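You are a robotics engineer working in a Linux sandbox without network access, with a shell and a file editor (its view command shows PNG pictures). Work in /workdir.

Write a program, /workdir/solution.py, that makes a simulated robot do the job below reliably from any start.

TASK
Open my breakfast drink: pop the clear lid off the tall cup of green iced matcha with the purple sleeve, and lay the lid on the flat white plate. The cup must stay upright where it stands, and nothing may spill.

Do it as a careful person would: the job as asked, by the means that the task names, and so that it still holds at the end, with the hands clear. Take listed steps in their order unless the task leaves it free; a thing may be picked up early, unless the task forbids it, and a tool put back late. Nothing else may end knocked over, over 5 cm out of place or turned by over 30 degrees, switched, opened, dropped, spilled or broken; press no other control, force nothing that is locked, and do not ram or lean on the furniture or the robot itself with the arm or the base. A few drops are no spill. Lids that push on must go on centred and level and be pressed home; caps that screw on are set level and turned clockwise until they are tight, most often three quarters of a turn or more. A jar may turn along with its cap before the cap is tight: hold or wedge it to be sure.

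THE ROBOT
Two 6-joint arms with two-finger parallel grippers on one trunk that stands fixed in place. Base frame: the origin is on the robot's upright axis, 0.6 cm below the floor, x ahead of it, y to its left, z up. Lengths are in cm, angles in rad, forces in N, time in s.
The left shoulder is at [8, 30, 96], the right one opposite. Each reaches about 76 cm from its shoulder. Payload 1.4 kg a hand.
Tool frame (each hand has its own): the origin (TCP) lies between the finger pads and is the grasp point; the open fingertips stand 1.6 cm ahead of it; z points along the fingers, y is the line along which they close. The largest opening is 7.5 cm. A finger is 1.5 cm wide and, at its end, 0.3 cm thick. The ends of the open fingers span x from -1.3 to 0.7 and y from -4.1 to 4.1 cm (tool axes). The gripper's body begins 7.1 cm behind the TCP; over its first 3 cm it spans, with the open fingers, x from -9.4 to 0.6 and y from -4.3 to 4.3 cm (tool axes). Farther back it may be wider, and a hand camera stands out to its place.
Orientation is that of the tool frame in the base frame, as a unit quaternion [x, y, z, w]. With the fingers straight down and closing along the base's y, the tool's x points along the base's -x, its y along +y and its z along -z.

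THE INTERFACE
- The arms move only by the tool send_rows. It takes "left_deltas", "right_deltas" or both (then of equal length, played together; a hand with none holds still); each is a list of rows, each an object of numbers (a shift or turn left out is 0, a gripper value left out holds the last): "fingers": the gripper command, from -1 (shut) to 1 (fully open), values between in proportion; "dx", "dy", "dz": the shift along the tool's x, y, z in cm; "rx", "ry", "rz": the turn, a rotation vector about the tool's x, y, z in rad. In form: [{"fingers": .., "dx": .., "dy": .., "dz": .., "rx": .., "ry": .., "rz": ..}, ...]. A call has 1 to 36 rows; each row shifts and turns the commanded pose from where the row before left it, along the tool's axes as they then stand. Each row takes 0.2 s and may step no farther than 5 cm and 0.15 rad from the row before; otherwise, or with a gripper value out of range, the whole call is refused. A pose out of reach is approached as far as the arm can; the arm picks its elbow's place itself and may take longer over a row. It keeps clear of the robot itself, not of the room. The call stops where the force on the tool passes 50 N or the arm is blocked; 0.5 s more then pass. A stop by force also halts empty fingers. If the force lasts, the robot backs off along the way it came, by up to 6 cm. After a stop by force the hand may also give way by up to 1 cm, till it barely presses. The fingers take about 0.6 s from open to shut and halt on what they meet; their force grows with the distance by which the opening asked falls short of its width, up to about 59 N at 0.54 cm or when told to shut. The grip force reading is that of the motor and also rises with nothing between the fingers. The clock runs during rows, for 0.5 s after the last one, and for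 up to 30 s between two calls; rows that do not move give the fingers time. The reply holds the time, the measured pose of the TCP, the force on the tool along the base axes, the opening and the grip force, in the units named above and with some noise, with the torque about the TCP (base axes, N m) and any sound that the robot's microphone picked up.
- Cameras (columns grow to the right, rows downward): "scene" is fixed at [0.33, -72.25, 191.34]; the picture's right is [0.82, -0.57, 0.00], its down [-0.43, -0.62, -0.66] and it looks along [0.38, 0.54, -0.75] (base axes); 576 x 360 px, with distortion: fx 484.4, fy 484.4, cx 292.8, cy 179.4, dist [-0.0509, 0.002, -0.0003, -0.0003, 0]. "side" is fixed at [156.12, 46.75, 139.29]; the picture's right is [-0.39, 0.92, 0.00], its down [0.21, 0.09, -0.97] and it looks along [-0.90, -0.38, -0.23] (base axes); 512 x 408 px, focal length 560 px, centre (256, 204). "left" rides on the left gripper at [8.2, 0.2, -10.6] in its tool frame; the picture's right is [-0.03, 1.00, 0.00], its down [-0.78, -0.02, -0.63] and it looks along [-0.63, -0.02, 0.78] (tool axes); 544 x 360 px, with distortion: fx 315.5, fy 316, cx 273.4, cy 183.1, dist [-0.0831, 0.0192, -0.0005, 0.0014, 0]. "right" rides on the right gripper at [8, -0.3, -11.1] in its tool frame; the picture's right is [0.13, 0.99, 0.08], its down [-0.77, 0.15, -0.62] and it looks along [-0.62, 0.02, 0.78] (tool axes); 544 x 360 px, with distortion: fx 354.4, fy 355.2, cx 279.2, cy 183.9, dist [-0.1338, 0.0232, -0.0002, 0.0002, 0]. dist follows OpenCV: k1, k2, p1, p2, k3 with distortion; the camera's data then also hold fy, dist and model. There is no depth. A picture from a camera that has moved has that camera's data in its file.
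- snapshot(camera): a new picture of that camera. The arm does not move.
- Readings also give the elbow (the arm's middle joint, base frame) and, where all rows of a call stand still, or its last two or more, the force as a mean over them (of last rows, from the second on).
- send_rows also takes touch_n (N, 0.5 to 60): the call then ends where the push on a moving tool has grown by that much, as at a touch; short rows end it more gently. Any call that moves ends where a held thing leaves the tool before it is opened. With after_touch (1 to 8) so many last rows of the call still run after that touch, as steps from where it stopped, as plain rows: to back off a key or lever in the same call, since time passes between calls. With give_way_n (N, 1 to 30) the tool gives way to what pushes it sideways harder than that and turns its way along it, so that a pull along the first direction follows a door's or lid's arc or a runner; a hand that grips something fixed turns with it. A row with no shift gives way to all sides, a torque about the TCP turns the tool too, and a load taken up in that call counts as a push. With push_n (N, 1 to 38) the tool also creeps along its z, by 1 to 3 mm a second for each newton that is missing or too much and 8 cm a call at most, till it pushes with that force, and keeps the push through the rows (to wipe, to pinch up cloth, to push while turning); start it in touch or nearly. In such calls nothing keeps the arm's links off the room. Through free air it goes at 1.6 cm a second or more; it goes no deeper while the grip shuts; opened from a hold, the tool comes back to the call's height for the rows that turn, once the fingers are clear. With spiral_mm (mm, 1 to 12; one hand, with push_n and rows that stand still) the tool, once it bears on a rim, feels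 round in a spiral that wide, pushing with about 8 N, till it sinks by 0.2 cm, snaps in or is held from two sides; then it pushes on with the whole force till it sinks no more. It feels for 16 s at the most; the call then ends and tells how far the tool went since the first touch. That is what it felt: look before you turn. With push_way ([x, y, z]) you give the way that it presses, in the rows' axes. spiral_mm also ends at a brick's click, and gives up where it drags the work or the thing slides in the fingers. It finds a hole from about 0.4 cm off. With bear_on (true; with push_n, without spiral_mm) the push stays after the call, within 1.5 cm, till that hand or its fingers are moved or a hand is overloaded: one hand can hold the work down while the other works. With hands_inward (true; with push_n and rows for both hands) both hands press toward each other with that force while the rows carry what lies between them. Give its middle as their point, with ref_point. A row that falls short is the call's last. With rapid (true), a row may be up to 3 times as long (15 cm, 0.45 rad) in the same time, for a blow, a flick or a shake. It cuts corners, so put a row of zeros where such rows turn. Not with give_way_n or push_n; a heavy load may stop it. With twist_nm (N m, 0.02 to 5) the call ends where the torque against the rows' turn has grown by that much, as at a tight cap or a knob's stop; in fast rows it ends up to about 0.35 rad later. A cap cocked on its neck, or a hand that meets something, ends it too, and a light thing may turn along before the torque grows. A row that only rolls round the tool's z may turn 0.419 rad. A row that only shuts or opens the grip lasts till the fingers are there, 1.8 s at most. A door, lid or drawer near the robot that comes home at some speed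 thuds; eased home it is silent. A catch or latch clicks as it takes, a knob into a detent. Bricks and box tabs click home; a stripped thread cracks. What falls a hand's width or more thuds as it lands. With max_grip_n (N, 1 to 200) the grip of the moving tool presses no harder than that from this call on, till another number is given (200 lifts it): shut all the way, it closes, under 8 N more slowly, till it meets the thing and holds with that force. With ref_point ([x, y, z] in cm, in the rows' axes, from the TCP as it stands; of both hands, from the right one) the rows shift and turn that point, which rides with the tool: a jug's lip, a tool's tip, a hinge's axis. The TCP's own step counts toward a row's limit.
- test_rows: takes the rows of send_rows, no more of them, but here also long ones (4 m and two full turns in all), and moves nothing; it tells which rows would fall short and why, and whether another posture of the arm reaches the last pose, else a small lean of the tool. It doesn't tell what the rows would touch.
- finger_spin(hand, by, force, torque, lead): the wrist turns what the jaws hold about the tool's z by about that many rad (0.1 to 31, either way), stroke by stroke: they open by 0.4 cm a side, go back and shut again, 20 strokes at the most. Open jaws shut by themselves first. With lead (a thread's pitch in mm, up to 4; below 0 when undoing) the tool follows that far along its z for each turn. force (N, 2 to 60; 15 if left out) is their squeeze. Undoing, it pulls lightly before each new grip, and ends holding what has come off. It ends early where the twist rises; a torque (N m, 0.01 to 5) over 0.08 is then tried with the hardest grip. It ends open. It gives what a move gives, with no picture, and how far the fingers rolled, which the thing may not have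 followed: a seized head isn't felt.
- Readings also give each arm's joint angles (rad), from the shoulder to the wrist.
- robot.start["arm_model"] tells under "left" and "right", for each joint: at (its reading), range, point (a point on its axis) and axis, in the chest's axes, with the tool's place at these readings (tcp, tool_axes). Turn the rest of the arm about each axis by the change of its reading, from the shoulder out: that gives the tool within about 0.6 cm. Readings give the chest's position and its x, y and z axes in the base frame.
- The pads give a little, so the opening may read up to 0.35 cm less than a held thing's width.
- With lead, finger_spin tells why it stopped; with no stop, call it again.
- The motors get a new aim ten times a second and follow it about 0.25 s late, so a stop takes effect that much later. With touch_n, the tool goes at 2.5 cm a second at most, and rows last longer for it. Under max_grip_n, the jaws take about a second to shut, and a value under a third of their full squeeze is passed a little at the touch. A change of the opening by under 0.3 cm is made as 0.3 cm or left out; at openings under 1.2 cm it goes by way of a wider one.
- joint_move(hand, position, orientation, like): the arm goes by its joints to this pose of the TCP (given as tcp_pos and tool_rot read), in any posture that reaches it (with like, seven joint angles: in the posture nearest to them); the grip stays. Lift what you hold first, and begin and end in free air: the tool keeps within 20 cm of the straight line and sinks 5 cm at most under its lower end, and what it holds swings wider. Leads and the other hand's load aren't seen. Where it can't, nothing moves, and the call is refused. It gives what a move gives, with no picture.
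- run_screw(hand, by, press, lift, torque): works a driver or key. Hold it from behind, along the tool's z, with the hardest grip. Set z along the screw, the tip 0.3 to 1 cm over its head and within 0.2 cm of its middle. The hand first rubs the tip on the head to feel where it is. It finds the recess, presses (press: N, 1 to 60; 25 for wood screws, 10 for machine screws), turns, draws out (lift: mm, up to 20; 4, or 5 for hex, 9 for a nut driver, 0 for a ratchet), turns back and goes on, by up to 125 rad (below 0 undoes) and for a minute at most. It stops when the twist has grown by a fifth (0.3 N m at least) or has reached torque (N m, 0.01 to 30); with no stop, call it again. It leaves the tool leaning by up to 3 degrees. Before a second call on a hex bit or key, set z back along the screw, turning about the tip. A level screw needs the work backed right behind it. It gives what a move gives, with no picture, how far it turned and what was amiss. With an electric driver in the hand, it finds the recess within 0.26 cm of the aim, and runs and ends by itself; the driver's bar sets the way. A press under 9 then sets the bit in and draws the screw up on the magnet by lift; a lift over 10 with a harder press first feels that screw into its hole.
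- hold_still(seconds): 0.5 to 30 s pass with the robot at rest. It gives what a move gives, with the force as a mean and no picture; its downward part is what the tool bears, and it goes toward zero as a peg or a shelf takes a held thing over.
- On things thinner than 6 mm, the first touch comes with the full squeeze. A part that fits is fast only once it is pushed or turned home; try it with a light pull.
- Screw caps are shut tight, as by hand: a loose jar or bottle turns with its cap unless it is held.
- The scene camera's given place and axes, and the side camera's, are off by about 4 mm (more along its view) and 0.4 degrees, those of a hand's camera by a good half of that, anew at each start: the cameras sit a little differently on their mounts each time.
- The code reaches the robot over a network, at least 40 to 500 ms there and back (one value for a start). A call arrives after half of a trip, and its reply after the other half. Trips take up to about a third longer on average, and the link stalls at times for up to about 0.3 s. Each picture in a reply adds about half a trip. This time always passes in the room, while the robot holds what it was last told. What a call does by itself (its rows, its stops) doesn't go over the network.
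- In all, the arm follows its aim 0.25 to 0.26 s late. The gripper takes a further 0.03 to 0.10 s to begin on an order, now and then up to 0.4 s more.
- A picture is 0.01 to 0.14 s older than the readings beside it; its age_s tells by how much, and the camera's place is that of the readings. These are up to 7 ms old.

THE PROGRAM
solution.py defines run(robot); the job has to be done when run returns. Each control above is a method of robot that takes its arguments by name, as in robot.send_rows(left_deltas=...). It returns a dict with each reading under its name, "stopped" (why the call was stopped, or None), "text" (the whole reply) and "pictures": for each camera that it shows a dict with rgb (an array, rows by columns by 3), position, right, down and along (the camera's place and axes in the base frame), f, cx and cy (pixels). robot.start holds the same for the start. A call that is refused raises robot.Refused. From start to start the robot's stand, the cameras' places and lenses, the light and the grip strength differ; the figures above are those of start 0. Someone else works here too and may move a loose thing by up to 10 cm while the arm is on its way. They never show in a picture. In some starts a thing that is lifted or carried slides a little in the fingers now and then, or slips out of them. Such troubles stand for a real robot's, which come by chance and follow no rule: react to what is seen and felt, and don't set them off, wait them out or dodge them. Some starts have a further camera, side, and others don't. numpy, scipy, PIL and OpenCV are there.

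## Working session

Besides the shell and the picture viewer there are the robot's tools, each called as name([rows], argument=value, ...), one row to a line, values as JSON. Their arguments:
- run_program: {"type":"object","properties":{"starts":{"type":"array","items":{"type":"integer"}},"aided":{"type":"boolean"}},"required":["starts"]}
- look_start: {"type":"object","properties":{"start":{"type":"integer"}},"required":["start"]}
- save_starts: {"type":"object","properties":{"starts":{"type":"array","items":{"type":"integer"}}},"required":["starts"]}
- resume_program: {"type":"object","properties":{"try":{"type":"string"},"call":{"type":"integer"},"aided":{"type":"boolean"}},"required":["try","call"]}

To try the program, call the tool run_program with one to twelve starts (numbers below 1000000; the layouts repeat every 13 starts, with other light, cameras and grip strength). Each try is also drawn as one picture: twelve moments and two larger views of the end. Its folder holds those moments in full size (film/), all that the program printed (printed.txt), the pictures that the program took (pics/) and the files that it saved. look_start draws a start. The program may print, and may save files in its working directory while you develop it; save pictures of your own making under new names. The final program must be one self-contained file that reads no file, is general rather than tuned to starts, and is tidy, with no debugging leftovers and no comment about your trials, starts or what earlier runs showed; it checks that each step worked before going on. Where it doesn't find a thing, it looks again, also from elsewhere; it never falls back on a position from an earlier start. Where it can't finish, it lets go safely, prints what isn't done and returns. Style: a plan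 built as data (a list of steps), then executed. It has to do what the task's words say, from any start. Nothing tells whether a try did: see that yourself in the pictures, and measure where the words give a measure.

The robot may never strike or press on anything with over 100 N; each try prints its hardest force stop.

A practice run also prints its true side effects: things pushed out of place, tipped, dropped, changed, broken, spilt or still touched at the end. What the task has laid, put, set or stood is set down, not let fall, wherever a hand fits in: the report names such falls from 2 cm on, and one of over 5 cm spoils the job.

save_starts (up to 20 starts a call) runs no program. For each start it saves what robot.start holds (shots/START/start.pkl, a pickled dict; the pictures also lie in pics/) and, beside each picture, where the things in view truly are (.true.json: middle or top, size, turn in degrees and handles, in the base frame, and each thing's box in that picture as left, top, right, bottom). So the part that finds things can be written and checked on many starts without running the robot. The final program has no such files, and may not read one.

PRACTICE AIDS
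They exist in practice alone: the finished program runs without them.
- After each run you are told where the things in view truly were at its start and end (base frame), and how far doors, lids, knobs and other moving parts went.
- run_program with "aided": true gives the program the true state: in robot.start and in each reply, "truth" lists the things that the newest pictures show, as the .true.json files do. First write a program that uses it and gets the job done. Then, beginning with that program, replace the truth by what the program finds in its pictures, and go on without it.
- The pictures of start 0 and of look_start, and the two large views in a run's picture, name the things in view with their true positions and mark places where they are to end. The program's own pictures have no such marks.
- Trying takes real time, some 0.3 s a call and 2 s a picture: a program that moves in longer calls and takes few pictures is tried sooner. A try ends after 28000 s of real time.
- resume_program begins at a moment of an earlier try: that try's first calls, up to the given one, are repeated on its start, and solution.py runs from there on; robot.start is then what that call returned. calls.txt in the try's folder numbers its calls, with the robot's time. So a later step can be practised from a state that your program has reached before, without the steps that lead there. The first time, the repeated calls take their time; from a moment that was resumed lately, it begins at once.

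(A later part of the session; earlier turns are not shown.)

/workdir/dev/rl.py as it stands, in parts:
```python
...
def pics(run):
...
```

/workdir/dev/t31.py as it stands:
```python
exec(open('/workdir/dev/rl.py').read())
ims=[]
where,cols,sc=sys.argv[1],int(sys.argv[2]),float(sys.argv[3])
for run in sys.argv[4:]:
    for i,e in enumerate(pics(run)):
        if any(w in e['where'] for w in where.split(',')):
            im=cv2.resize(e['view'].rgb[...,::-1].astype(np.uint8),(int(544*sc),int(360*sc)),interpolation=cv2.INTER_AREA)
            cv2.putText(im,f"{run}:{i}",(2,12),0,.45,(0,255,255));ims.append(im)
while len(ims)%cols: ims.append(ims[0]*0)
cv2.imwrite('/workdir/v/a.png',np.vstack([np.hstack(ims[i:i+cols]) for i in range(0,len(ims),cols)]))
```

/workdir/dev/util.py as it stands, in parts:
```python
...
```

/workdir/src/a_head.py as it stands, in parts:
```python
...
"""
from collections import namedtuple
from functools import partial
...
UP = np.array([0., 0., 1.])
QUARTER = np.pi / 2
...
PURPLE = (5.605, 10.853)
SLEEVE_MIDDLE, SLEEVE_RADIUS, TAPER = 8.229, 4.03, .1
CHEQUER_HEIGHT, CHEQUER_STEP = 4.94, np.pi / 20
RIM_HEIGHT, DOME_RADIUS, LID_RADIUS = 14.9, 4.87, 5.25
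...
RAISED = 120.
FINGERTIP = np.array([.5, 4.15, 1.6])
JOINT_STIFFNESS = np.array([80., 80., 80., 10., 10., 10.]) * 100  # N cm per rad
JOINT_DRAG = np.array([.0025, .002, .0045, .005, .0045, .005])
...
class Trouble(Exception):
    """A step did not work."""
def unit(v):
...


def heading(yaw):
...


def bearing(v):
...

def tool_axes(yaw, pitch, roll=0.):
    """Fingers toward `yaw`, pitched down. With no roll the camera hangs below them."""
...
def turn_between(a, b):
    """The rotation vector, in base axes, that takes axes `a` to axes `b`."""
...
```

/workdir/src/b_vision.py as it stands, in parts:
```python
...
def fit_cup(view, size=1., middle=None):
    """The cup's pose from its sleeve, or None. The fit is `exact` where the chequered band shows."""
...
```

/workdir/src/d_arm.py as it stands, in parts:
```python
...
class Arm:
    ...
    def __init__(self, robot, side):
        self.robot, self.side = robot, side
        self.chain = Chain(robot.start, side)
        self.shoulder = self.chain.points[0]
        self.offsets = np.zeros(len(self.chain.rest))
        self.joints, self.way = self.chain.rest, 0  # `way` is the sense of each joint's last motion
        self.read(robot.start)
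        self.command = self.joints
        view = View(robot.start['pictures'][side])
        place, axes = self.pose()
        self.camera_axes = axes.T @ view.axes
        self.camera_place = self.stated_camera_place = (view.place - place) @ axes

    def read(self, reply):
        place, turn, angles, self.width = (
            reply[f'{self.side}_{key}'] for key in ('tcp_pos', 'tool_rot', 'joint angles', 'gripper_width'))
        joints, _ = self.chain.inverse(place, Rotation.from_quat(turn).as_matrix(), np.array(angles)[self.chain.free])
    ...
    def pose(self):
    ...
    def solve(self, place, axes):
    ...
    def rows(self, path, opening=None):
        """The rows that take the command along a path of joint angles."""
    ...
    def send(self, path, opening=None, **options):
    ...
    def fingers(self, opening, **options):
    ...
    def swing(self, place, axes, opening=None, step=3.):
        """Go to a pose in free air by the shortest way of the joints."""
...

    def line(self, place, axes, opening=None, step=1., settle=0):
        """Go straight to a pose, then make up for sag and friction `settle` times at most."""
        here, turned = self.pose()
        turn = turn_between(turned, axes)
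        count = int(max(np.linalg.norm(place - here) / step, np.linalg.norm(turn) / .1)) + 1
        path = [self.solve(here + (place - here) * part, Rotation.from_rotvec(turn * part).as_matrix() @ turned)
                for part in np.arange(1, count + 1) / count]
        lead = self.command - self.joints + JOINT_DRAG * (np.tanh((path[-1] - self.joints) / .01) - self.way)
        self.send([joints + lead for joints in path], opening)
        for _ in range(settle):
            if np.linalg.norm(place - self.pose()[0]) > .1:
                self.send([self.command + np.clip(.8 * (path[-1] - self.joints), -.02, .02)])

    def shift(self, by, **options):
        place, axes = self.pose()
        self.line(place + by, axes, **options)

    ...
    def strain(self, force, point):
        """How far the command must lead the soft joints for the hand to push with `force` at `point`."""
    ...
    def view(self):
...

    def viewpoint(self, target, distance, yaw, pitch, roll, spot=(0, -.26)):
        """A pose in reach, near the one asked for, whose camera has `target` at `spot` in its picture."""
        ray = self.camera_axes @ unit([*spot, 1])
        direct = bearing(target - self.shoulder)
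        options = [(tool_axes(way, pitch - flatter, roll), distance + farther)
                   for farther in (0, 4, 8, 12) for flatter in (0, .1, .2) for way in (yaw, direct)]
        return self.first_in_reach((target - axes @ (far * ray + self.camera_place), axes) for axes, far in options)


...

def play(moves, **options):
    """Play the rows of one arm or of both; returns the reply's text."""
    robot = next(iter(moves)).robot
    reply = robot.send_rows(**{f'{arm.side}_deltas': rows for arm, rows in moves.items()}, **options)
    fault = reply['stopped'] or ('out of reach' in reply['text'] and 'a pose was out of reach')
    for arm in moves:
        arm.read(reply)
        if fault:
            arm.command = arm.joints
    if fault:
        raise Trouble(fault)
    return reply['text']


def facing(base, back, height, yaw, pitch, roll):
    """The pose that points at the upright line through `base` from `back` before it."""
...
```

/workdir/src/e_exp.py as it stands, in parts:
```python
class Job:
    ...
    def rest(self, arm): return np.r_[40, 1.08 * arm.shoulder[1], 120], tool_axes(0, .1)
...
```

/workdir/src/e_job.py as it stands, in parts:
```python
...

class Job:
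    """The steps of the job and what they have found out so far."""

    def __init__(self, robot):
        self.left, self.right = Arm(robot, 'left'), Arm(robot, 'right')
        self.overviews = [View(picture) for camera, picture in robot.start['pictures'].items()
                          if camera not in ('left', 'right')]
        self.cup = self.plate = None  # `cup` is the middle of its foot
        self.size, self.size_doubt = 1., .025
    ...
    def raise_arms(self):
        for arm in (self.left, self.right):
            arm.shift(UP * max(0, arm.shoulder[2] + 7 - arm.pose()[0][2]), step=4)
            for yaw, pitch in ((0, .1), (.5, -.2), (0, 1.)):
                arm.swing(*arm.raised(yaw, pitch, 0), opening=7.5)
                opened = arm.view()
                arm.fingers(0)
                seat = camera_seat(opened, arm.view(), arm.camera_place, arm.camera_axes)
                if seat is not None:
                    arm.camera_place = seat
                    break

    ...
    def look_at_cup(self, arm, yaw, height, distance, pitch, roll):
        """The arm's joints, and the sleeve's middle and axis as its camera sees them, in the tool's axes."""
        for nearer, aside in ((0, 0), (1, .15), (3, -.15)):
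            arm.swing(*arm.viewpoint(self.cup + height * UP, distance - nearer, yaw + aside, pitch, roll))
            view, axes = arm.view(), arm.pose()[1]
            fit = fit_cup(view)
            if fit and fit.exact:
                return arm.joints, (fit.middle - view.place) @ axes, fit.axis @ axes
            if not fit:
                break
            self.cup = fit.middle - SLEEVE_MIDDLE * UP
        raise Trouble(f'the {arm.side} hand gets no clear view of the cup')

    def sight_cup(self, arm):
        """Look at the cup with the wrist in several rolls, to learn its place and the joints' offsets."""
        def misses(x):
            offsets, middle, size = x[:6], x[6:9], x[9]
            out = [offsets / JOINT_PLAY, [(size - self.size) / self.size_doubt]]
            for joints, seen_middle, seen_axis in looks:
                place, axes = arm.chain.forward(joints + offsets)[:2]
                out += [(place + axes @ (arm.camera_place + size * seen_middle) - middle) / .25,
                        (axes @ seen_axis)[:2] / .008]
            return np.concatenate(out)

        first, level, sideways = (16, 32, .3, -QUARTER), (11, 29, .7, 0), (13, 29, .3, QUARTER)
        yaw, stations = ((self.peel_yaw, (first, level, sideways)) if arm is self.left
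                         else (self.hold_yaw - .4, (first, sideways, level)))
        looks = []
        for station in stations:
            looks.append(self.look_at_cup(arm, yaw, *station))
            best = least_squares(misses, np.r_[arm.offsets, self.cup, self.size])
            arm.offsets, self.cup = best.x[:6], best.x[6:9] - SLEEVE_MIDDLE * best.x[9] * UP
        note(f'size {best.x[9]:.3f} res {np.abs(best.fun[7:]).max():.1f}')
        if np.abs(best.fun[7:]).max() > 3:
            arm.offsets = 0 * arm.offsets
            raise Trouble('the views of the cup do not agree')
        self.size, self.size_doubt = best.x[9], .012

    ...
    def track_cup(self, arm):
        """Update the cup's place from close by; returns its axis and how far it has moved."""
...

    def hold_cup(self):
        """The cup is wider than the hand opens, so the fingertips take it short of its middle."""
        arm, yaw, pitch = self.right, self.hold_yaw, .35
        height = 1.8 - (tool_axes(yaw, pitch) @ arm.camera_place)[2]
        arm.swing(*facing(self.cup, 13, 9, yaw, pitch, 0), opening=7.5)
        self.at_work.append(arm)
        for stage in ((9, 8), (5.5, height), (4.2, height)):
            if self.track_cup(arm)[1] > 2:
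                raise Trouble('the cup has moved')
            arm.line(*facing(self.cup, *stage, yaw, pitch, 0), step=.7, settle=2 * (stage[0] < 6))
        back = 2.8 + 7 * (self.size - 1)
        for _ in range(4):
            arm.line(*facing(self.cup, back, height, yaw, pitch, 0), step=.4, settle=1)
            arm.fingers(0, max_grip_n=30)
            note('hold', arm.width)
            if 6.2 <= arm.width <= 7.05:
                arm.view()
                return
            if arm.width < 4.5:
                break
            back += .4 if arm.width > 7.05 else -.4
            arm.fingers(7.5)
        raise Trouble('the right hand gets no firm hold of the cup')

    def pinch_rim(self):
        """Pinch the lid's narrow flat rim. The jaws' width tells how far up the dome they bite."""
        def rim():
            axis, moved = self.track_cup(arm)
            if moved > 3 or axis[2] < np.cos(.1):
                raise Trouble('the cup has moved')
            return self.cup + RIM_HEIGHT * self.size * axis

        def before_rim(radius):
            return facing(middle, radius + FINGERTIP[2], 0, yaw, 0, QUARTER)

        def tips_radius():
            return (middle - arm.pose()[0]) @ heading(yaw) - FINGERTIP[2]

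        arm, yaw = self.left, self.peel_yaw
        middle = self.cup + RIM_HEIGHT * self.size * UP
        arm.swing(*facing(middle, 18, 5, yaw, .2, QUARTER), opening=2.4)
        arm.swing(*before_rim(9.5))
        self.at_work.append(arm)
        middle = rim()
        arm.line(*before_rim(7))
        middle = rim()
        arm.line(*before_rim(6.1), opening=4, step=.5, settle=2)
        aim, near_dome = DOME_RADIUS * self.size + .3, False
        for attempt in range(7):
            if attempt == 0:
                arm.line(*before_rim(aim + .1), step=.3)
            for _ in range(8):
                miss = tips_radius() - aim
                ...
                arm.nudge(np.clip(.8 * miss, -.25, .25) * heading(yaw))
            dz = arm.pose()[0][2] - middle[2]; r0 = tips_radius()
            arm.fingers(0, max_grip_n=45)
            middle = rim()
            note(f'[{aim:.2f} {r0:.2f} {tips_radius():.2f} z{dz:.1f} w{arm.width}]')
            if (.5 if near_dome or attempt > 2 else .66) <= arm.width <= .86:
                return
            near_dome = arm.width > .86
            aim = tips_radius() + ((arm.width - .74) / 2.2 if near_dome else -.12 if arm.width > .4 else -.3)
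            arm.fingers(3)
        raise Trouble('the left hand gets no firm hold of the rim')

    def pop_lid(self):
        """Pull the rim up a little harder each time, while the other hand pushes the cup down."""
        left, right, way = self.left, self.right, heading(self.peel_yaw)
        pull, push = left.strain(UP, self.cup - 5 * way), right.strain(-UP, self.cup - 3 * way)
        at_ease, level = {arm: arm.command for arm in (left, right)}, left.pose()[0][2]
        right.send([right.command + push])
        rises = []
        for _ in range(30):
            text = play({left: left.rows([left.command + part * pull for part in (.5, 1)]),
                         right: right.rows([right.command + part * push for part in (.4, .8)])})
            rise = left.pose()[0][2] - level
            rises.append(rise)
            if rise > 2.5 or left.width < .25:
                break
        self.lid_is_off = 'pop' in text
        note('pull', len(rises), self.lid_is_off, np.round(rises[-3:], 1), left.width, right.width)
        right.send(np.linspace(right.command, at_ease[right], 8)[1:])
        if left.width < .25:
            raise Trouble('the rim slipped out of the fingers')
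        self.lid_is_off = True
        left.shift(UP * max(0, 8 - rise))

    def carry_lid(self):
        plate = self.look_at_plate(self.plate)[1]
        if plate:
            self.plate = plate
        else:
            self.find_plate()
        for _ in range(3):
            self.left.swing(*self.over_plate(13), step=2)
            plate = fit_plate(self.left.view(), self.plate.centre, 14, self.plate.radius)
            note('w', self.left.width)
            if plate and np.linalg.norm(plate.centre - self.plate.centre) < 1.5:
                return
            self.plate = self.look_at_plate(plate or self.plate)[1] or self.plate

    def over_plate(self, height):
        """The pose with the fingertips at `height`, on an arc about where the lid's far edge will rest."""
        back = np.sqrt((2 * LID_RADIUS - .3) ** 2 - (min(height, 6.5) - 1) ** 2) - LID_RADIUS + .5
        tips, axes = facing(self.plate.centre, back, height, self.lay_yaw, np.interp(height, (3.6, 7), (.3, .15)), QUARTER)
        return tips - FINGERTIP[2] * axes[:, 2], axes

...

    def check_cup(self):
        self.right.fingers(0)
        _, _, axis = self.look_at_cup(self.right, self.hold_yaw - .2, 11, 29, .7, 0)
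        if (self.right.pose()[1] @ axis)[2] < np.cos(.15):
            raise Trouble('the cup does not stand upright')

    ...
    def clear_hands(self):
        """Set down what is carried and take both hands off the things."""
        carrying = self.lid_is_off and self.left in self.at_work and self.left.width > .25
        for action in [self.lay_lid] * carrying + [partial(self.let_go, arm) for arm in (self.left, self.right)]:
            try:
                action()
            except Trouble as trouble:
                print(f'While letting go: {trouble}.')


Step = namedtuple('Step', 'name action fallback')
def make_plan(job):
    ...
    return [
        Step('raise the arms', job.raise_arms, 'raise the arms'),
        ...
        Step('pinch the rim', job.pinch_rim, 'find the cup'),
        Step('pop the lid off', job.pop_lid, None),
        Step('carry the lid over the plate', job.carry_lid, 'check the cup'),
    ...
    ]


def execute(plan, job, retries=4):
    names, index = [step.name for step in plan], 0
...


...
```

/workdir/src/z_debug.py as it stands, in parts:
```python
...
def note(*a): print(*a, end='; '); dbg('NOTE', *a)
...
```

run_program(starts=[8,1,7], aided=true)

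```text
start 8: the program crashed; ended at 26 s after 18 calls; force stops 0; side effects: none; picture: runs/019_start8/film.png
truly, at the start (base frame, cm): iced matcha cup middle [59.9, -9.9, 100.5], turned 94.0 degrees; side plate middle [51.0, 15.0, 93.9], turned 94.0 degrees; towel drawer middle [50.2, 52.3, 75.1], slid to 0.0 (shut 0.0, open 38.8); cereal bowl middle [63.8, -58.0, 96.1], turned 138.0 degrees; white rose middle [71.6, 34.5, 95.6], turned 65.0 degrees
truly, at the end (base frame, cm): iced matcha cup middle [59.9, -9.9, 100.5], turned 94.0 degrees; sip lid middle [59.9, -9.9, 108.4], turned 94.0 degrees; glass vase middle [76.0, -15.4, 105.7], turned 65.0 degrees; pudding lid middle [71.3, -34.7, 100.3], turned 109.0 degrees; chia pudding cup middle [71.3, -34.7, 96.6], turned 109.0 degrees; side plate middle [51.0, 15.0, 93.9], turned 94.0 degrees; paper straw middle [75.6, -1.2, 93.1], turned -127.0 degrees; cutlery drawer middle [54.2, -5.7, 75.1], slid to 0.0 (shut 0.0, open 38.8); white rose middle [71.6, 34.5, 95.6], turned 65.0 degrees; teaspoon middle [86.5, -29.5, 93.5], turned 167.0 degrees
truly, parts that move: towel drawer slides from 0 (shut) to 388 (open) mm: 0 at the start, 0 to 0 on the way, 0 at the end; cutlery drawer slides from 0 (shut) to 388 (open) mm: 0 at the start, 0 to 0 on the way, 0 at the end
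Traceback (most recent call last):
  File "solution.py", line 796, in run
    j = Job(robot); j.raise_arms(); j.find_cup(); j.sight_cup(j.right)
                                                  ~~~~~~~~~~~^^^^^^^^^
  File "solution.py", line 565, in sight_cup
    looks.append(self.look_at_cup(arm, yaw, *station))
                 ~~~~~~~~~~~~~~~~^^^^^^^^^^^^^^^^^^^^
  File "solution.py", line 547, in look_at_cup
    raise Trouble(f'the {arm.side} hand gets no clear view of the cup')
<run_path>.Trouble: the right hand gets no clear view of the cup

start 1: the program ran to its end; ended at 107 s after 77 calls; force stops 0; side effects: none; picture: runs/019_start1/film.png
truly, at the start (base frame, cm): iced matcha cup middle [59.2, -17.2, 99.9], turned 87.0 degrees; side plate middle [53.5, 8.1, 93.3], turned 87.0 degrees; cereal bowl middle [53.4, -66.5, 95.9], turned 63.0 degrees; towel drawer middle [57.0, 44.5, 75.0], slid to 0.0 (shut 0.0, open 38.0); pudding lid middle [67.5, -42.6, 99.7], turned 102.0 degrees; chia pudding cup middle [67.5, -42.6, 96.0], turned 102.0 degrees; white rose middle [75.2, 24.6, 95.3], turned 93.0 degrees
truly, at the end (base frame, cm): iced matcha cup middle [61.2, -15.7, 99.9], turned 77.0 degrees; sip lid middle [61.2, -15.7, 107.7], turned 77.0 degrees; paper straw middle [69.5, -5.4, 92.6], turned -168.0 degrees; glass vase middle [77.2, -21.9, 103.9], turned 103.0 degrees; cutlery drawer middle [54.1, -12.4, 75.0], slid to 0.0 (shut 0.0, open 38.0); pudding lid middle [67.5, -42.6, 99.7], turned 102.0 degrees; chia pudding cup middle [67.5, -42.6, 96.0], turned 102.0 degrees; side plate middle [53.5, 8.1, 93.3], turned 87.0 degrees; teaspoon middle [80.8, -37.8, 93.1], turned -173.0 degrees; flower food bottle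 middle [90.4, -12.2, 97.0], turned 103.0 degrees; white rose middle [75.2, 24.6, 95.3], turned 93.0 degrees; white rose middle [73.8, 31.8, 94.0], turned 99.0 degrees; strawberry middle [86.6, -51.8, 94.7], turned 177.0 degrees; white rose middle [76.9, 28.6, 94.1], turned 96.0 degrees
truly, parts that move: towel drawer slides from 0 (shut) to 380 (open) mm: 0 at the start, 0 to 0 on the way, 0 at the end; cutlery drawer slides from 0 (shut) to 380 (open) mm: 0 at the start, 0 to 0 on the way, 0 at the end
size 0.993 res 0.6; 
cam [1.82 1.75 1.77 1.72 1.71 1.71 1.7  1.69] h 5.4
stopped in row 1 (right hand): the held thing left the tool; the commanded pose is now the measured one
2.8 [-2.81  0.03  5.53] [ 0.8 -0.1] 6.03 5.15 [1.3 0. ]
stopped in row 1 (right hand): the held thing left the tool; the commanded pose is now the measured one
2.0 [-2.02 -0.05  5.46] [ 1.6 -0. ] 5.9 5.19 [ 2.1 -0.1]
1.6 [-1.64  0.04  5.4 ] [ 2.1 -0.1] 6.03 5.26 [ 2.5 -0.1]
[ 2.5 -0.1] 0

start 7: the program ran to its end; ended at 86 s after 77 calls; force stops 0; side effects: the hand isn't clear of drink; picture: runs/019_start7/film.png
truly, at the start (base frame, cm): iced matcha cup middle [55.8, -17.3, 96.7], turned 85.0 degrees; side plate middle [50.9, 7.5, 90.4], turned 85.0 degrees; cereal bowl middle [54.1, -59.3, 92.5], turned 118.0 degrees; pudding lid middle [63.0, -42.4, 96.5], turned 100.0 degrees; chia pudding cup middle [63.0, -42.4, 93.0], turned 100.0 degrees; towel drawer middle [55.4, 42.8, 72.5], slid to 0.0 (shut 0.0, open 37.0); sip lid middle [55.8, -17.3, 104.3], turned 85.0 degrees; white rose middle [73.1, 23.0, 92.3], turned 51.0 degrees; white rose middle [71.8, 30.0, 91.0], turned 98.0 degrees
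truly, at the end (base frame, cm): iced matcha cup middle [55.8, -17.5, 96.7], turned 82.0 degrees; sip lid middle [55.8, -17.5, 104.3], turned 82.0 degrees; glass vase middle [70.4, -19.6, 101.3], turned 49.0 degrees; cutlery drawer middle [50.9, -12.5, 72.5], slid to 0.0 (shut 0.0, open 37.0); pudding lid middle [63.0, -42.4, 96.5], turned 100.0 degrees; chia pudding cup middle [63.0, -42.4, 93.0], turned 100.0 degrees; paper straw middle [74.7, -7.1, 89.7], turned -176.0 degrees; teaspoon middle [75.1, -37.0, 90.1], turned 114.0 degrees; side plate middle [50.9, 7.5, 90.4], turned 85.0 degrees; cereal bowl middle [54.1, -59.3, 92.5], turned 118.0 degrees; white rose middle [73.1, 23.0, 92.3], turned 51.0 degrees; strawberry middle [78.7, -51.1, 91.7], turned -170.0 degrees; ramekin middle [79.0, -52.8, 91.6], turned 100.0 degrees; white rose middle [71.8, 30.0, 91.0], turned 98.0 degrees; strawberry middle [79.3, -54.5, 91.6], turned -170.0 degrees; white rose middle [74.4, 26.8, 91.0], turned 95.0 degrees
truly, parts that move: towel drawer slides from 0 (shut) to 370 (open) mm: 0 at the start, 0 to 0 on the way, 0 at the end; cutlery drawer slides from 0 (shut) to 370 (open) mm: 0 at the start, 0 to 0 on the way, 0 at the end
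size 0.980 res 0.6; 
cam [1.77 1.74 1.72 1.7  1.68 1.65 1.66 1.67] h 5.4
3.2 [-3.29 -0.1   5.37] [0. 0.] 6.27 6.16 [ 0.  -0.1]
2.8 [-2.77 -0.15  5.36] [ 0.  -0.1] 6.65 6.48 [ 0.  -0.3]
2.4 [-2.37 -0.1   5.42] [ 0.  -0.3] 6.9 6.73 [-0.  -0.4]
2.0 [-1.99  0.01  5.5 ] [-0.  -0.4] 7.07 6.93 [-0.  -0.4]
1.6 [-1.56  0.06  5.43] [ 0.  -0.3] 7.12 6.99 [ 0.  -0.3]
[-0.1 -0.2] 0
```

```bash
cd /workdir; grep -A1 "right sight" runs/019_start8/dbg.txt | grep " cup " | cut -c1-100; python3 dev/t31.py sight 3 .75 019_start8; for r in 013_start2 013_start7 014_start2 012_start13; do grep -E " r hold" runs/$r/dbg.txt | tail -1 | cut -c1-110; grep -A1 "right hold" runs/$r/dbg.txt | grep "  cup" | tail -1; done
```

```text
     cup [ 59.81 -10.34  93.78] lean[-0.1 -1.6] True
     cup [ 59.55 -10.42  93.03] lean[ 0.5 -0.1] True
     cup None
66.0 r hold p[ 65.15 -22.27  96.94] e[-0.08 -0.81  0.09] pit18 F[ 0. -3.  1.] w7.3 g25.7 
     cup [ 67.13 -20.49  90.89] lean[-6.3 -5.4] seen[0.4 1.  0.5 0.8]
57.9 r hold p[ 53.55 -17.49  95.38] e[-0.28 -0.3   0.16] pit18 F[-7. -0.  0.] w7.03 g26.6 
     cup [ 55.58 -15.92  89.5 ] lean[-2.1 -1.8] seen[0.4 1.  0.8 1. ]
67.0 r hold p[ 64.41 -22.89  95.72] e[-0.22  0.01  0.31] pit20 F[-5.  0.  0.] w6.56 g25.3 
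     cup [ 66.7  -21.13  90.26] lean[-0.   0.3] True
62.3 r hold p[ 64.18 -18.88  98.19] e[ 0.03 -0.32  0.47] pit22 F[-6. -2.  0.] w7.2 g27.9 
     cup [ 65.8  -17.43  92.34] lean[-3.9 -4.3] seen[0.4 1.  0.7 1. ]
```

View /workdir/v/a.png

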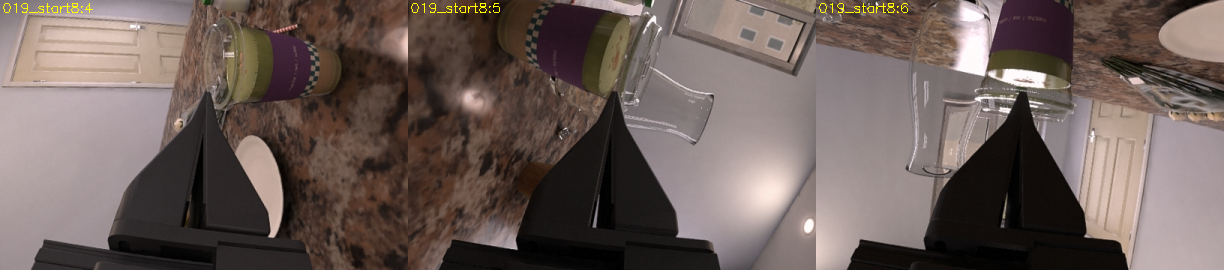

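```bash
cd /workdir/src; python3 - <<'E'
def sub(s,a,b,new):
    i=s.index(a); j=s.index(b,i); return s[:i]+new+s[j:]
p='d_arm.py'; s=open(p).read()
s=s.replace('''(view.place - place) @ axes

''','''(view.place - place) @ axes
        tips = (FINGERTIP * [1, 0, 1] - self.camera_place) @ self.camera_axes
        self.clear_spot = tips[0] / tips[2], (tips[1] / tips[2] - view.lens[1, 2] / view.lens[1, 1]) / 2

''',1)
s=sub(s,'    def viewpoint(','        direct =','''    def viewpoint(self, target, distance, yaw, pitch, roll, spot=None):
        """A pose in reach, near the one asked for, whose camera shows `target` at `spot` or beyond the fingers."""
        ray = self.camera_axes @ unit([*(spot or self.clear_spot), 1])
''')
s=sub(s,'    def line(','    def shift(','''    def follow(self, poses, opening=None, step=1.):
        """Go straight from pose to pose; returns the joint angles of the last."""
        path = []
        for (here, turned), (place, axes) in zip([self.pose(), *poses], poses):
            turn = turn_between(turned, axes)
            count = int(max(np.linalg.norm(place - here) / step, np.linalg.norm(turn) / .1)) + 1
            path += [self.solve(here + (place - here) * part, Rotation.from_rotvec(turn * part).as_matrix() @ turned)
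                     for part in np.arange(1, count + 1) / count]
        lead = self.command - self.joints + JOINT_DRAG * (np.tanh((path[-1] - self.joints) / .01) - self.way)
        self.send([joints + lead for joints in path], opening)
        return path[-1]

    def line(self, place, axes, settle=0, **options):
        """Go straight to a pose, then make up for sag and friction `settle` times at most."""
        goal = self.follow([(place, axes)], **options)
        for _ in range(settle):
            if np.linalg.norm(place - self.pose()[0]) > .1:
                self.send([self.command + np.clip(.8 * (goal - self.joints), -.02, .02)])

''')
open(p,'w').write(s)
p='a_head.py'; s=open(p).read()
s=s.replace("SLEEVE_MIDDLE, SLEEVE_RADIUS, TAPER = 8.229, 4.03, .1","SLEEVE_MIDDLE, SLEEVE_RADIUS = 8.229, 4.03\nFOOT_RADIUS, TAPER = 3.09, .1")
s=s.replace("FINGERTIP = np","WIDEST, EMPTY = 7.5, .25\nFINGERTIP = np")
open(p,'w').write(s)
p='e_job.py'; s=open(p).read()
s=s.replace("(16, 32, .3, -QUARTER), (11, 29, .7, 0), (13, 29, .3, QUARTER)","(16, 33, .3, -QUARTER), (7.5, 30, .7, 0), (14, 30, .3, QUARTER)")
s=s.replace("self.hold_yaw - .2, 11, 29, .7, 0","self.hold_yaw - .2, 7.5, 30, .7, 0")
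s=s.replace("((0, 0), (1, .15), (3, -.15))","((0, 0), (-5, .15), (2, -.15))")
s=s.replace('''            if not fit:
                break
            self.cup = fit.middle - SLEEVE_MIDDLE * UP
''','''            if fit:
                self.cup = fit.middle - SLEEVE_MIDDLE * UP
''')
s=sub(s,'    def hold_cup(','    def pinch_rim(','''    def hold_cup(self):
        """Grip the cup as low as the camera allows, and so near its middle that it can't be squeezed out."""
        arm, yaw, pitch = self.right, self.hold_yaw, .335
        height = 2 - (tool_axes(yaw, pitch) @ arm.camera_place)[2]
        arm.swing(*facing(self.cup, 13, 9, yaw, pitch, 0), opening=WIDEST)
        self.at_work.append(arm)
        for stage in ((9, 8), (5.5, height), (4.2, height)):
            if self.track_cup(arm)[1] > 2:
                raise Trouble('the cup has moved')
            arm.line(*facing(self.cup, *stage, yaw, pitch, 0), step=.7, settle=2 * (stage[0] < 6))
        radius = FOOT_RADIUS * self.size + TAPER * height
        chord = min(WIDEST - .2, 1.975 * radius)
        back = FINGERTIP[2] + np.sqrt(radius ** 2 - chord ** 2 / 4)
        for _ in range(4):
            arm.line(*facing(self.cup, back, height, yaw, pitch, 0), step=.3, settle=1)
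            arm.fingers(chord - .8, max_grip_n=5)
            note(f'hold B{back:.2f} h{height:.1f} c{chord:.2f} w{arm.width}')
            if chord - .22 <= arm.width <= WIDEST - .1:
                arm.fingers(arm.width - .8, max_grip_n=GRIP)
                note(arm.width)
                return
            back += .3 if arm.width > chord else -.3
            arm.fingers(WIDEST)
        raise Trouble('the right hand gets no firm hold of the cup')

''')
s=sub(s,'''        middle = self.cup + RIM_HEIGHT * self.size * UP
''','        self.at_work.append(arm)\n        middle','''        arm.swing(*arm.viewpoint(self.cup + RIM_HEIGHT * UP, 29, yaw, .2, QUARTER))
        self.track_cup(arm)
        middle = self.cup + RIM_HEIGHT * self.size * UP
        arm.swing(*before_rim(9.5), opening=2.4)
''')
s=sub(s,'    def pop_lid(','    def carry_lid(','''    def cup_hangs_on_lid(self):
        fit, (place, axes) = fit_cup(self.left.view(), self.size), self.left.pose()
        rim = RIM_HEIGHT - SLEEVE_MIDDLE
        return bool(fit) and (place + FINGERTIP[2] * axes[:, 2] - fit.middle) @ fit.axis < rim * self.size + 1.5

    def pop_lid(self):
        """Pull the rim up a little harder each time, while the other hand pushes the cup down."""
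        left, right, way = self.left, self.right, heading(self.peel_yaw)
        pull, push = left.strain(UP, self.cup - 5 * way), right.strain(-.8 * UP, self.cup - 3 * way)
        at_ease, level = {arm: arm.command for arm in (left, right)}, left.pose()[0][2]
        rises = []
        for _ in range(30):
            reply = play({arm: arm.rows([arm.command + part * lead for part in (.5, 1)])
                          for arm, lead in ((left, pull), (right, push))}, strict=False)
            rise = left.pose()[0][2] - level
            rises.append(rise)
            if rise > 2.5 or reply['stopped'] or left.width < EMPTY:
                break
        self.lid_is_off = bool(re.search(r'heard:.*pop', reply['text'])
                               or rise > 2.5 and left.width > EMPTY and not self.cup_hangs_on_lid())
        note('pull', len(rises), 'pop' in reply['text'], np.round(rises[-2:], 1), left.width, right.width)
        play({arm: arm.rows(np.linspace(arm.command, at_ease[arm], 9)[1:])
              for arm in ([right] if self.lid_is_off else [left, right])}, strict=False)
        if not self.lid_is_off:
            raise Trouble('the lid is still on the cup')
        left.shift(UP * max(0, 8 - rise))

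    def feel_lid(self):
        if self.left.width < EMPTY:
            raise Trouble('the lid slipped out of the fingers')

''')
s=sub(s,'    def over_plate(','    def check_cup(','''    def over_plate(self, height, pitch=.15):
        """The pose with the fingertips at `height`, on an arc about where the lid's far edge will rest."""
        back = np.sqrt((2 * LID_RADIUS - .3) ** 2 - (min(height, 6.5) - 1) ** 2) - LID_RADIUS + .3
        tips, axes = facing(self.plate.centre, back, height, self.lay_yaw, pitch, QUARTER)
        return tips - FINGERTIP[2] * axes[:, 2], axes

    def lay_lid(self):
        """Rest the lid's far edge on the plate, then tip the loosened fingers till the near edge slides off."""
        arm = self.left
        arm.follow([self.over_plate(*stage) for stage in ((7, .15), (5.5, .22), (4.3, .3))], step=.8)
        self.feel_lid()
        arm.fingers(1.5)
        arm.view()
        arm.follow([self.over_plate(*stage) for stage in ((3.4, .45), (2.7, .6), (2.5, .8))], step=.2)
        arm.view()
        self.let_go(arm)

    def let_go(self, arm):
        """Open a hand and draw it back clear."""
        if arm in self.at_work:
            self.at_work.remove(arm)
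            back = -heading(bearing(arm.pose()[1][:, 2]))
            over_plate = arm is self.left and self.lid_is_off
            arm.fingers(WIDEST if arm is self.right else 1.5 if over_plate else 3)
            arm.shift(3 * back + 3 * over_plate * UP, step=.6)
            arm.shift(5 * back + 7 * UP, step=1.5)

''')
s=s.replace('''    def carry_lid(self):
''','''    def carry_lid(self):
        self.feel_lid()
''')
s=s.replace("self.left.width > .25","self.left.width > EMPTY").replace("opening=7.5","opening=WIDEST")
s=s.replace("Step('pop the lid off', job.pop_lid, None)","Step('pop the lid off', job.pop_lid, 'find the cup')")
s=s.replace("class Job:","GRIP = 200\nclass Job:").replace("retries=4","retries=2")
open(p,'w').write(s)
p='d_arm.py'; s=open(p).read()
s=s.replace('''def play(moves, **options):
    """Play the rows of one arm or of both; returns the reply's text."""''','''def play(moves, strict=True, **options):
    """Play the rows of one arm or of both. If `strict`, a call that falls short is trouble."""''')
s=s.replace('''    if fault:
        raise Trouble(fault)
    return reply['text']''','''    if fault and strict:
        raise Trouble(fault)
    return reply''')
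open(p,'w').write(s)
p='a_head.py'; s=open(p).read()
s=s.replace("from collections","import re\nfrom collections",1)
open(p,'w').write(s)
E
./mk e_job.py
```

```text
(no output)
```

run_program(starts=[7,8,0,1,5], aided=true)

```text
start 7: the program ran to its end; ended at 137 s after 90 calls; force stops 0; side effects: none; picture: runs/020_start7/film.png
truly, at the start (base frame, cm): iced matcha cup middle [55.8, -17.3, 96.7], turned 85.0 degrees; side plate middle [50.9, 7.5, 90.4], turned 85.0 degrees; cereal bowl middle [54.1, -59.3, 92.5], turned 118.0 degrees; pudding lid middle [63.0, -42.4, 96.5], turned 100.0 degrees; chia pudding cup middle [63.0, -42.4, 93.0], turned 100.0 degrees; towel drawer middle [55.4, 42.8, 72.5], slid to 0.0 (shut 0.0, open 37.0); sip lid middle [55.8, -17.3, 104.3], turned 85.0 degrees; white rose middle [73.1, 23.0, 92.3], turned 51.0 degrees; white rose middle [71.8, 30.0, 91.0], turned 98.0 degrees
truly, at the end (base frame, cm): iced matcha cup middle [55.7, -17.3, 96.7], turned 85.0 degrees; sip lid middle [50.6, 8.5, 90.9], turned 111.0 degrees; side plate middle [50.9, 7.5, 90.4], turned 86.0 degrees; pudding lid middle [63.0, -42.4, 96.5], turned 100.0 degrees; glass vase middle [70.4, -19.6, 101.3], turned 49.0 degrees; chia pudding cup middle [63.0, -42.4, 93.0], turned 100.0 degrees; teaspoon middle [75.1, -37.0, 90.1], turned 114.0 degrees; cutlery drawer middle [50.9, -12.5, 72.5], slid to 0.0 (shut 0.0, open 37.0); cereal bowl middle [54.1, -59.3, 92.5], turned 118.0 degrees; white rose middle [73.1, 23.0, 92.3], turned 51.0 degrees; paper straw middle [74.7, -7.1, 89.7], turned -176.0 degrees; clear flower sleeve middle [78.7, 24.2, 91.8], its own corners [[82.9, 11.5, 90.8], [91.8, 35.1, 94.1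], [67.4, 37.1, 92.6], [72.4, 12.3, 90.6]], 87% lying open; white rose middle [76.5, 22.5, 92.3], turned 115.0 degrees
truly, parts that move: towel drawer slides from 0 (shut) to 370 (open) mm: 0 at the start, 0 to 0 on the way, 0 at the end; cutlery drawer slides from 0 (shut) to 370 (open) mm: 0 at the start, 0 to 0 on the way, 0 at the end
size 0.969 res 1.1; p0.79 p0.74 size 0.970 res 0.4; hold B2.16 h5.8 c7.07 w7.05; 6.82; [5.03 5.01 4.88 z0.0 w0.87]; [4.94 4.90 5.06 z0.3 w0.82]; pull 10 True [ 0.5 12.9] 0.63 6.84; p0.74 p0.46 w 0.63; p0.68 l0.80 Done: the lid lies on the plate and the cup stands upright.

start 8: the program ran to its end; ended at 130 s after 103 calls; force stops 0; side effects: none; picture: runs/020_start8/film.png
truly, at the start (base frame, cm): iced matcha cup middle [59.9, -9.9, 100.5], turned 94.0 degrees; side plate middle [51.0, 15.0, 93.9], turned 94.0 degrees; towel drawer middle [50.2, 52.3, 75.1], slid to 0.0 (shut 0.0, open 38.8); cereal bowl middle [63.8, -58.0, 96.1], turned 138.0 degrees; white rose middle [71.6, 34.5, 95.6], turned 65.0 degrees
truly, at the end (base frame, cm): iced matcha cup middle [60.0, -10.2, 100.5], turned 92.0 degrees; sip lid middle [50.8, 15.6, 94.4], turned 118.0 degrees; side plate middle [51.0, 15.0, 93.9], turned 94.0 degrees; glass vase middle [76.0, -15.4, 105.7], turned 65.0 degrees; pudding lid middle [71.3, -34.7, 100.3], turned 109.0 degrees; chia pudding cup middle [71.3, -34.7, 96.6], turned 109.0 degrees; paper straw middle [75.6, -1.2, 93.1], turned -127.0 degrees; cutlery drawer middle [54.2, -5.7, 75.1], slid to 0.0 (shut 0.0, open 38.8); teaspoon middle [86.5, -29.5, 93.5], turned 167.0 degrees; white rose middle [71.6, 34.5, 95.6], turned 65.0 degrees; cereal bowl middle [63.8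, -58.0, 96.1], turned 138.0 degrees; green cap middle [87.9, 1.8, 102.0], turned 51.0 degrees
truly, parts that move: towel drawer slides from 0 (shut) to 388 (open) mm: 0 at the start, 0 to 0 on the way, 0 at the end; cutlery drawer slides from 0 (shut) to 388 (open) mm: 0 at the start, 0 to 0 on the way, 0 at the end
size 1.001 res 0.3; p0.21 p0.48 p0.74 size 1.004 res 0.8; hold B2.18 h5.8 c7.28 w7.23; 6.93; [5.19 5.14 5.30 z-0.0 w0.6]; [5.18 5.19 5.33 z-0.2 w0.6]; [5.21 5.26 5.33 z-0.1 w0.6]; [5.21 5.16 5.35 z-0.0 w0.6]; pull 10 True [ 0.4 12. ] 0.6 6.93; p0.73 p0.67 w 0.6; p0.72 l0.87 Done: the lid lies on the plate and the cup stands upright.

start 0: the program ran to its end; ended at 141 s after 86 calls; force stops 0; side effects: none; picture: runs/020_start0/film.png
truly, at the start (base frame, cm): iced matcha cup middle [62.8, -18.2, 99.5], turned 86.0 degrees; cutlery drawer middle [57.8, -13.4, 74.7], slid to 0.0 (shut 0.0, open 38.0); side plate middle [57.5, 7.2, 92.9], turned 86.0 degrees; towel drawer middle [61.7, 43.5, 74.7], slid to 0.0 (shut 0.0, open 38.0); sip lid middle [62.8, -18.2, 107.3], turned 86.0 degrees
truly, at the end (base frame, cm): iced matcha cup middle [62.8, -18.1, 99.5], turned 85.0 degrees; sip lid middle [56.8, 8.0, 93.5], turned 112.0 degrees; side plate middle [57.3, 7.3, 92.9], turned 87.0 degrees; pudding lid middle [70.6, -43.8, 99.3], turned 101.0 degrees; chia pudding cup middle [70.6, -43.8, 95.7], turned 101.0 degrees; cutlery drawer middle [57.8, -13.4, 74.7], slid to 0.0 (shut 0.0, open 38.0); cereal bowl middle [59.8, -58.4, 95.6], turned 82.0 degrees; glass vase middle [85.5, -26.3, 104.0], turned 38.0 degrees; paper straw middle [81.2, -10.4, 92.2], turned -151.0 degrees; white rose middle [79.9, 23.3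, 94.9], turned 79.0 degrees; teaspoon middle [84.3, -41.9, 92.6], turned 153.0 degrees; clear flower sleeve middle [86.1, 24.7, 94.4], its own corners [[90.5, 11.8, 93.4], [99.5, 36.2, 96.2], [74.2, 37.9, 95.5], [79.8, 12.4, 93.4]], 87% lying open
truly, parts that move: cutlery drawer slides from 0 (shut) to 380 (open) mm: 0 at the start, 0 to 0 on the way, 0 at the end; towel drawer slides from 0 (shut) to 380 (open) mm: 0 at the start, 0 to 0 on the way, 0 at the end
size 0.993 res 1.1; p0.80 p0.76 size 0.994 res 0.4; hold B2.17 h5.8 c7.20 w7.2; 6.84; [5.14 5.18 5.18 z0.0 w1.05]; [5.32 5.29 5.31 z-0.1 w0.84]; pull 10 True [ 0.6 14.5] 0.63 6.81; p0.76 p0.37 w 0.63; p0.73 l0.79 Done: the lid lies on the plate and the cup stands upright.

start 1: the program ran to its end; ended at 167 s after 106 calls; force stops 0; side effects: none; picture: runs/020_start1/film.png
truly, at the start (base frame, cm): iced matcha cup middle [59.2, -17.2, 99.9], turned 87.0 degrees; side plate middle [53.5, 8.1, 93.3], turned 87.0 degrees; cereal bowl middle [53.4, -66.5, 95.9], turned 63.0 degrees; towel drawer middle [57.0, 44.5, 75.0], slid to 0.0 (shut 0.0, open 38.0); pudding lid middle [67.5, -42.6, 99.7], turned 102.0 degrees; chia pudding cup middle [67.5, -42.6, 96.0], turned 102.0 degrees; white rose middle [75.2, 24.6, 95.3], turned 93.0 degrees
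truly, at the end (base frame, cm): iced matcha cup middle [59.2, -17.2, 99.9], turned 87.0 degrees; sip lid middle [53.6, 8.9, 93.8], turned 110.0 degrees; side plate middle [53.5, 8.1, 93.3], turned 87.0 degrees; pudding lid middle [67.5, -42.6, 99.7], turned 102.0 degrees; chia pudding cup middle [67.5, -42.6, 96.0], turned 102.0 degrees; glass vase middle [77.2, -21.9, 103.9], turned 103.0 degrees; paper straw middle [69.5, -5.4, 92.6], turned -168.0 degrees; cutlery drawer middle [54.1, -12.4, 75.0], slid to 0.0 (shut 0.0, open 38.0); white rose middle [75.2, 24.6, 95.3], turned 93.0 degrees; teaspoon middle [80.8, -37.8, 93.1], turned -173.0 degrees; clear flower sleeve middle [81.5, 26.1, 94.8], its own corners [[86.3, 13.2, 93.8], [94.7, 37.7, 96.9], [69.4, 39.1, 95.7], [75.5, 13.7, 93.8]], 88% lying open; white rose middle [79.1, 23.8, 95.3], turned 137.0 degrees; white rose middle [76.9, 28.6, 94.1], turned 96.0 degrees; cereal bowl middle [53.4, -66.5, 95.9], turned 63.0 degrees
truly, parts that move: towel drawer slides from 0 (shut) to 380 (open) mm: 0 at the start, 0 to 0 on the way, 0 at the end; cutlery drawer slides from 0 (shut) to 380 (open) mm: 0 at the start, 0 to 0 on the way, 0 at the end
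size 1.004 res 1.0; p0.75 p0.65 size 0.996 res 0.7; hold B2.18 h5.8 c7.22 w7.17; 6.89; [5.15 5.10 5.26 z-0.1 w0.57]; [5.14 5.13 5.23 z-0.1 w0.57]; [5.11 5.14 5.22 z-0.1 w0.57]; [5.10 5.13 5.23 z-0.3 w0.57]; pull 11 True [ 0.6 14.1] 0.57 6.86; p0.65 p0.44 w 0.57; p0.64 l0.84 Done: the lid lies on the plate and the cup stands upright.

start 5: the program ran to its end; ended at 148 s after 93 calls; force stops 0; side effects: none; picture: runs/020_start5/film.png
truly, at the start (base frame, cm): iced matcha cup middle [67.2, -3.3, 100.5], turned 93.0 degrees; side plate middle [58.7, 21.7, 93.9], turned 93.0 degrees; towel drawer middle [58.4, 58.8, 75.3], slid to 0.0 (shut 0.0, open 38.6); cutlery drawer middle [61.5, 1.0, 75.3], slid to 0.0 (shut 0.0, open 38.6)
truly, at the end (base frame, cm): iced matcha cup middle [67.0, -3.2, 100.5], turned 93.0 degrees; sip lid middle [58.3, 21.5, 94.4], turned 120.0 degrees; side plate middle [58.7, 21.7, 93.9], turned 93.0 degrees; pudding lid middle [78.2, -28.1, 100.3], turned 108.0 degrees; glass vase middle [82.8, -6.3, 105.0], turned 95.0 degrees; chia pudding cup middle [78.2, -28.1, 96.6], turned 108.0 degrees; paper straw middle [77.3, 8.9, 93.1], turned 156.0 degrees; teaspoon middle [89.4, -24.4, 93.5], turned 151.0 degrees; cutlery drawer middle [61.5, 1.0, 75.3], slid to 0.0 (shut 0.0, open 38.6); cereal bowl middle [71.0, -50.7, 96.5], turned 96.0 degrees
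truly, parts that move: towel drawer slides from 0 (shut) to 386 (open) mm: 0 at the start, 0 to 0 on the way, 0 at the end; cutlery drawer slides from 0 (shut) to 386 (open) mm: 0 at the start, 0 to 0 on the way, 0 at the end
size 1.009 res 0.7; p0.79 p0.78 size 1.008 res 0.4; hold B2.34 h6.1 c7.30 w7.04; hold B2.04 h6.1 c7.30 w7.08; 6.86; [5.21 5.21 5.24 z0.0 w0.7]; pull 10 True [ 0.6 12. ] 0.59 6.84; p0.76 p0.48 w 0.59; p0.75 l0.85 Done: the lid lies on the plate and the cup stands upright.
```

```bash
cd /workdir; cat > dev/t34.py <<'E'
exec(open('/workdir/dev/rl.py').read())
for run in sorted(glob.glob(f'/workdir/runs/{sys.argv[1]}_start*')):
    T={};out=[]
    for e in pics(os.path.basename(run)):
        T.update(e['T'])
        if e['where'] in('carry_lid','lay_lid') or e['where'].startswith('check_lid'):
            P=T['side plate'];L=T['sip lid'];z=P['foot_top_z'][0]
            A=e['axes']@e['ca'].T; tip=e['place']-A@e['cp']+1.6*A[:,2]
            out.append(f"h{tip[2]-e['plate'][1][2]:.1f} lid{L['centre'][2]-z:.1f} t{L['tilt']} pl{P['centre'][:2]}t{P['tilt']}")
    print(run[-8:],P['size'],' | '.join(out))
E
python3 dev/t34.py 020; python3 dev/t31.py lay_lid 4 .6 020_start0 020_start7
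```

```text
0_start0 [20.2, 19.8, 1.9] h13.3 lid12.4 t20 pl[57.5, 7.2]t0 | h4.1 lid3.0 t18 pl[57.3, 7.3]t0 | h2.8 lid1.5 t0 pl[57.3, 7.3]t0 | h20.0 lid1.5 t0 pl[57.3, 7.3]t0
0_start1 [19.6, 19.3, 1.9] h13.4 lid12.9 t12 pl[53.5, 8.1]t0 | h3.4 lid2.5 t12 pl[53.5, 8.1]t0 | h3.5 lid1.4 t0 pl[53.5, 8.1]t0 | h20.8 lid1.4 t0 pl[53.5, 8.1]t0
0_start5 [21.1, 20.8, 2.2] h13.5 lid13.4 t12 pl[58.7, 21.7]t0 | h4.1 lid3.1 t18 pl[58.7, 21.7]t0 | h2.7 lid1.6 t0 pl[58.7, 21.7]t0 | h20.0 lid1.6 t0 pl[58.7, 21.7]t0
0_start7 [19.2, 18.9, 2.0] h13.3 lid12.2 t18 pl[50.9, 7.5]t0 | h4.6 lid3.0 t19 pl[50.9, 7.5]t0 | h2.8 lid1.5 t0 pl[50.9, 7.5]t0 | h21.3 lid1.5 t0 pl[50.9, 7.5]t0
0_start8 [21.0, 20.7, 2.2] h13.5 lid13.5 t10 pl[51.0, 15.0]t0 | h3.6 lid2.9 t15 pl[51.0, 15.0]t0 | h3.2 lid1.6 t0 pl[51.0, 15.0]t0 | h21.3 lid1.6 t0 pl[51.0, 15.0]t0
```

View /workdir/v/a.png

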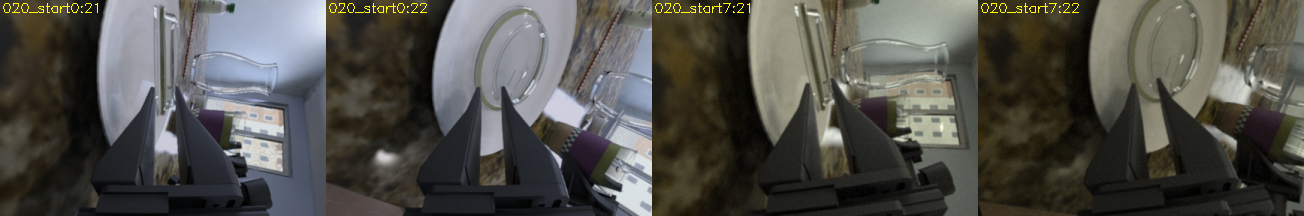

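```bash
cd /workdir/src; python3 - <<'E'
p='e_job.py'; s=open(p).read()
s=s.replace("aim = tips_radius() + ((arm.width","aim = r0 + ((arm.width")
s=s.replace("""            middle = rim()
            note(f'[{aim:.2f} {r0:.2f} {tips_radius():.2f} z{dz:.1f} w{arm.width}]')""","""            note(f'[{r0:.2f} w{arm.width}]')""")
s=s.replace("GRIP = 200\n","").replace("max_grip_n=GRIP","max_grip_n=50")
open(p,'w').write(s)
E
./mk e_job.py
```

```text
(no output)
```

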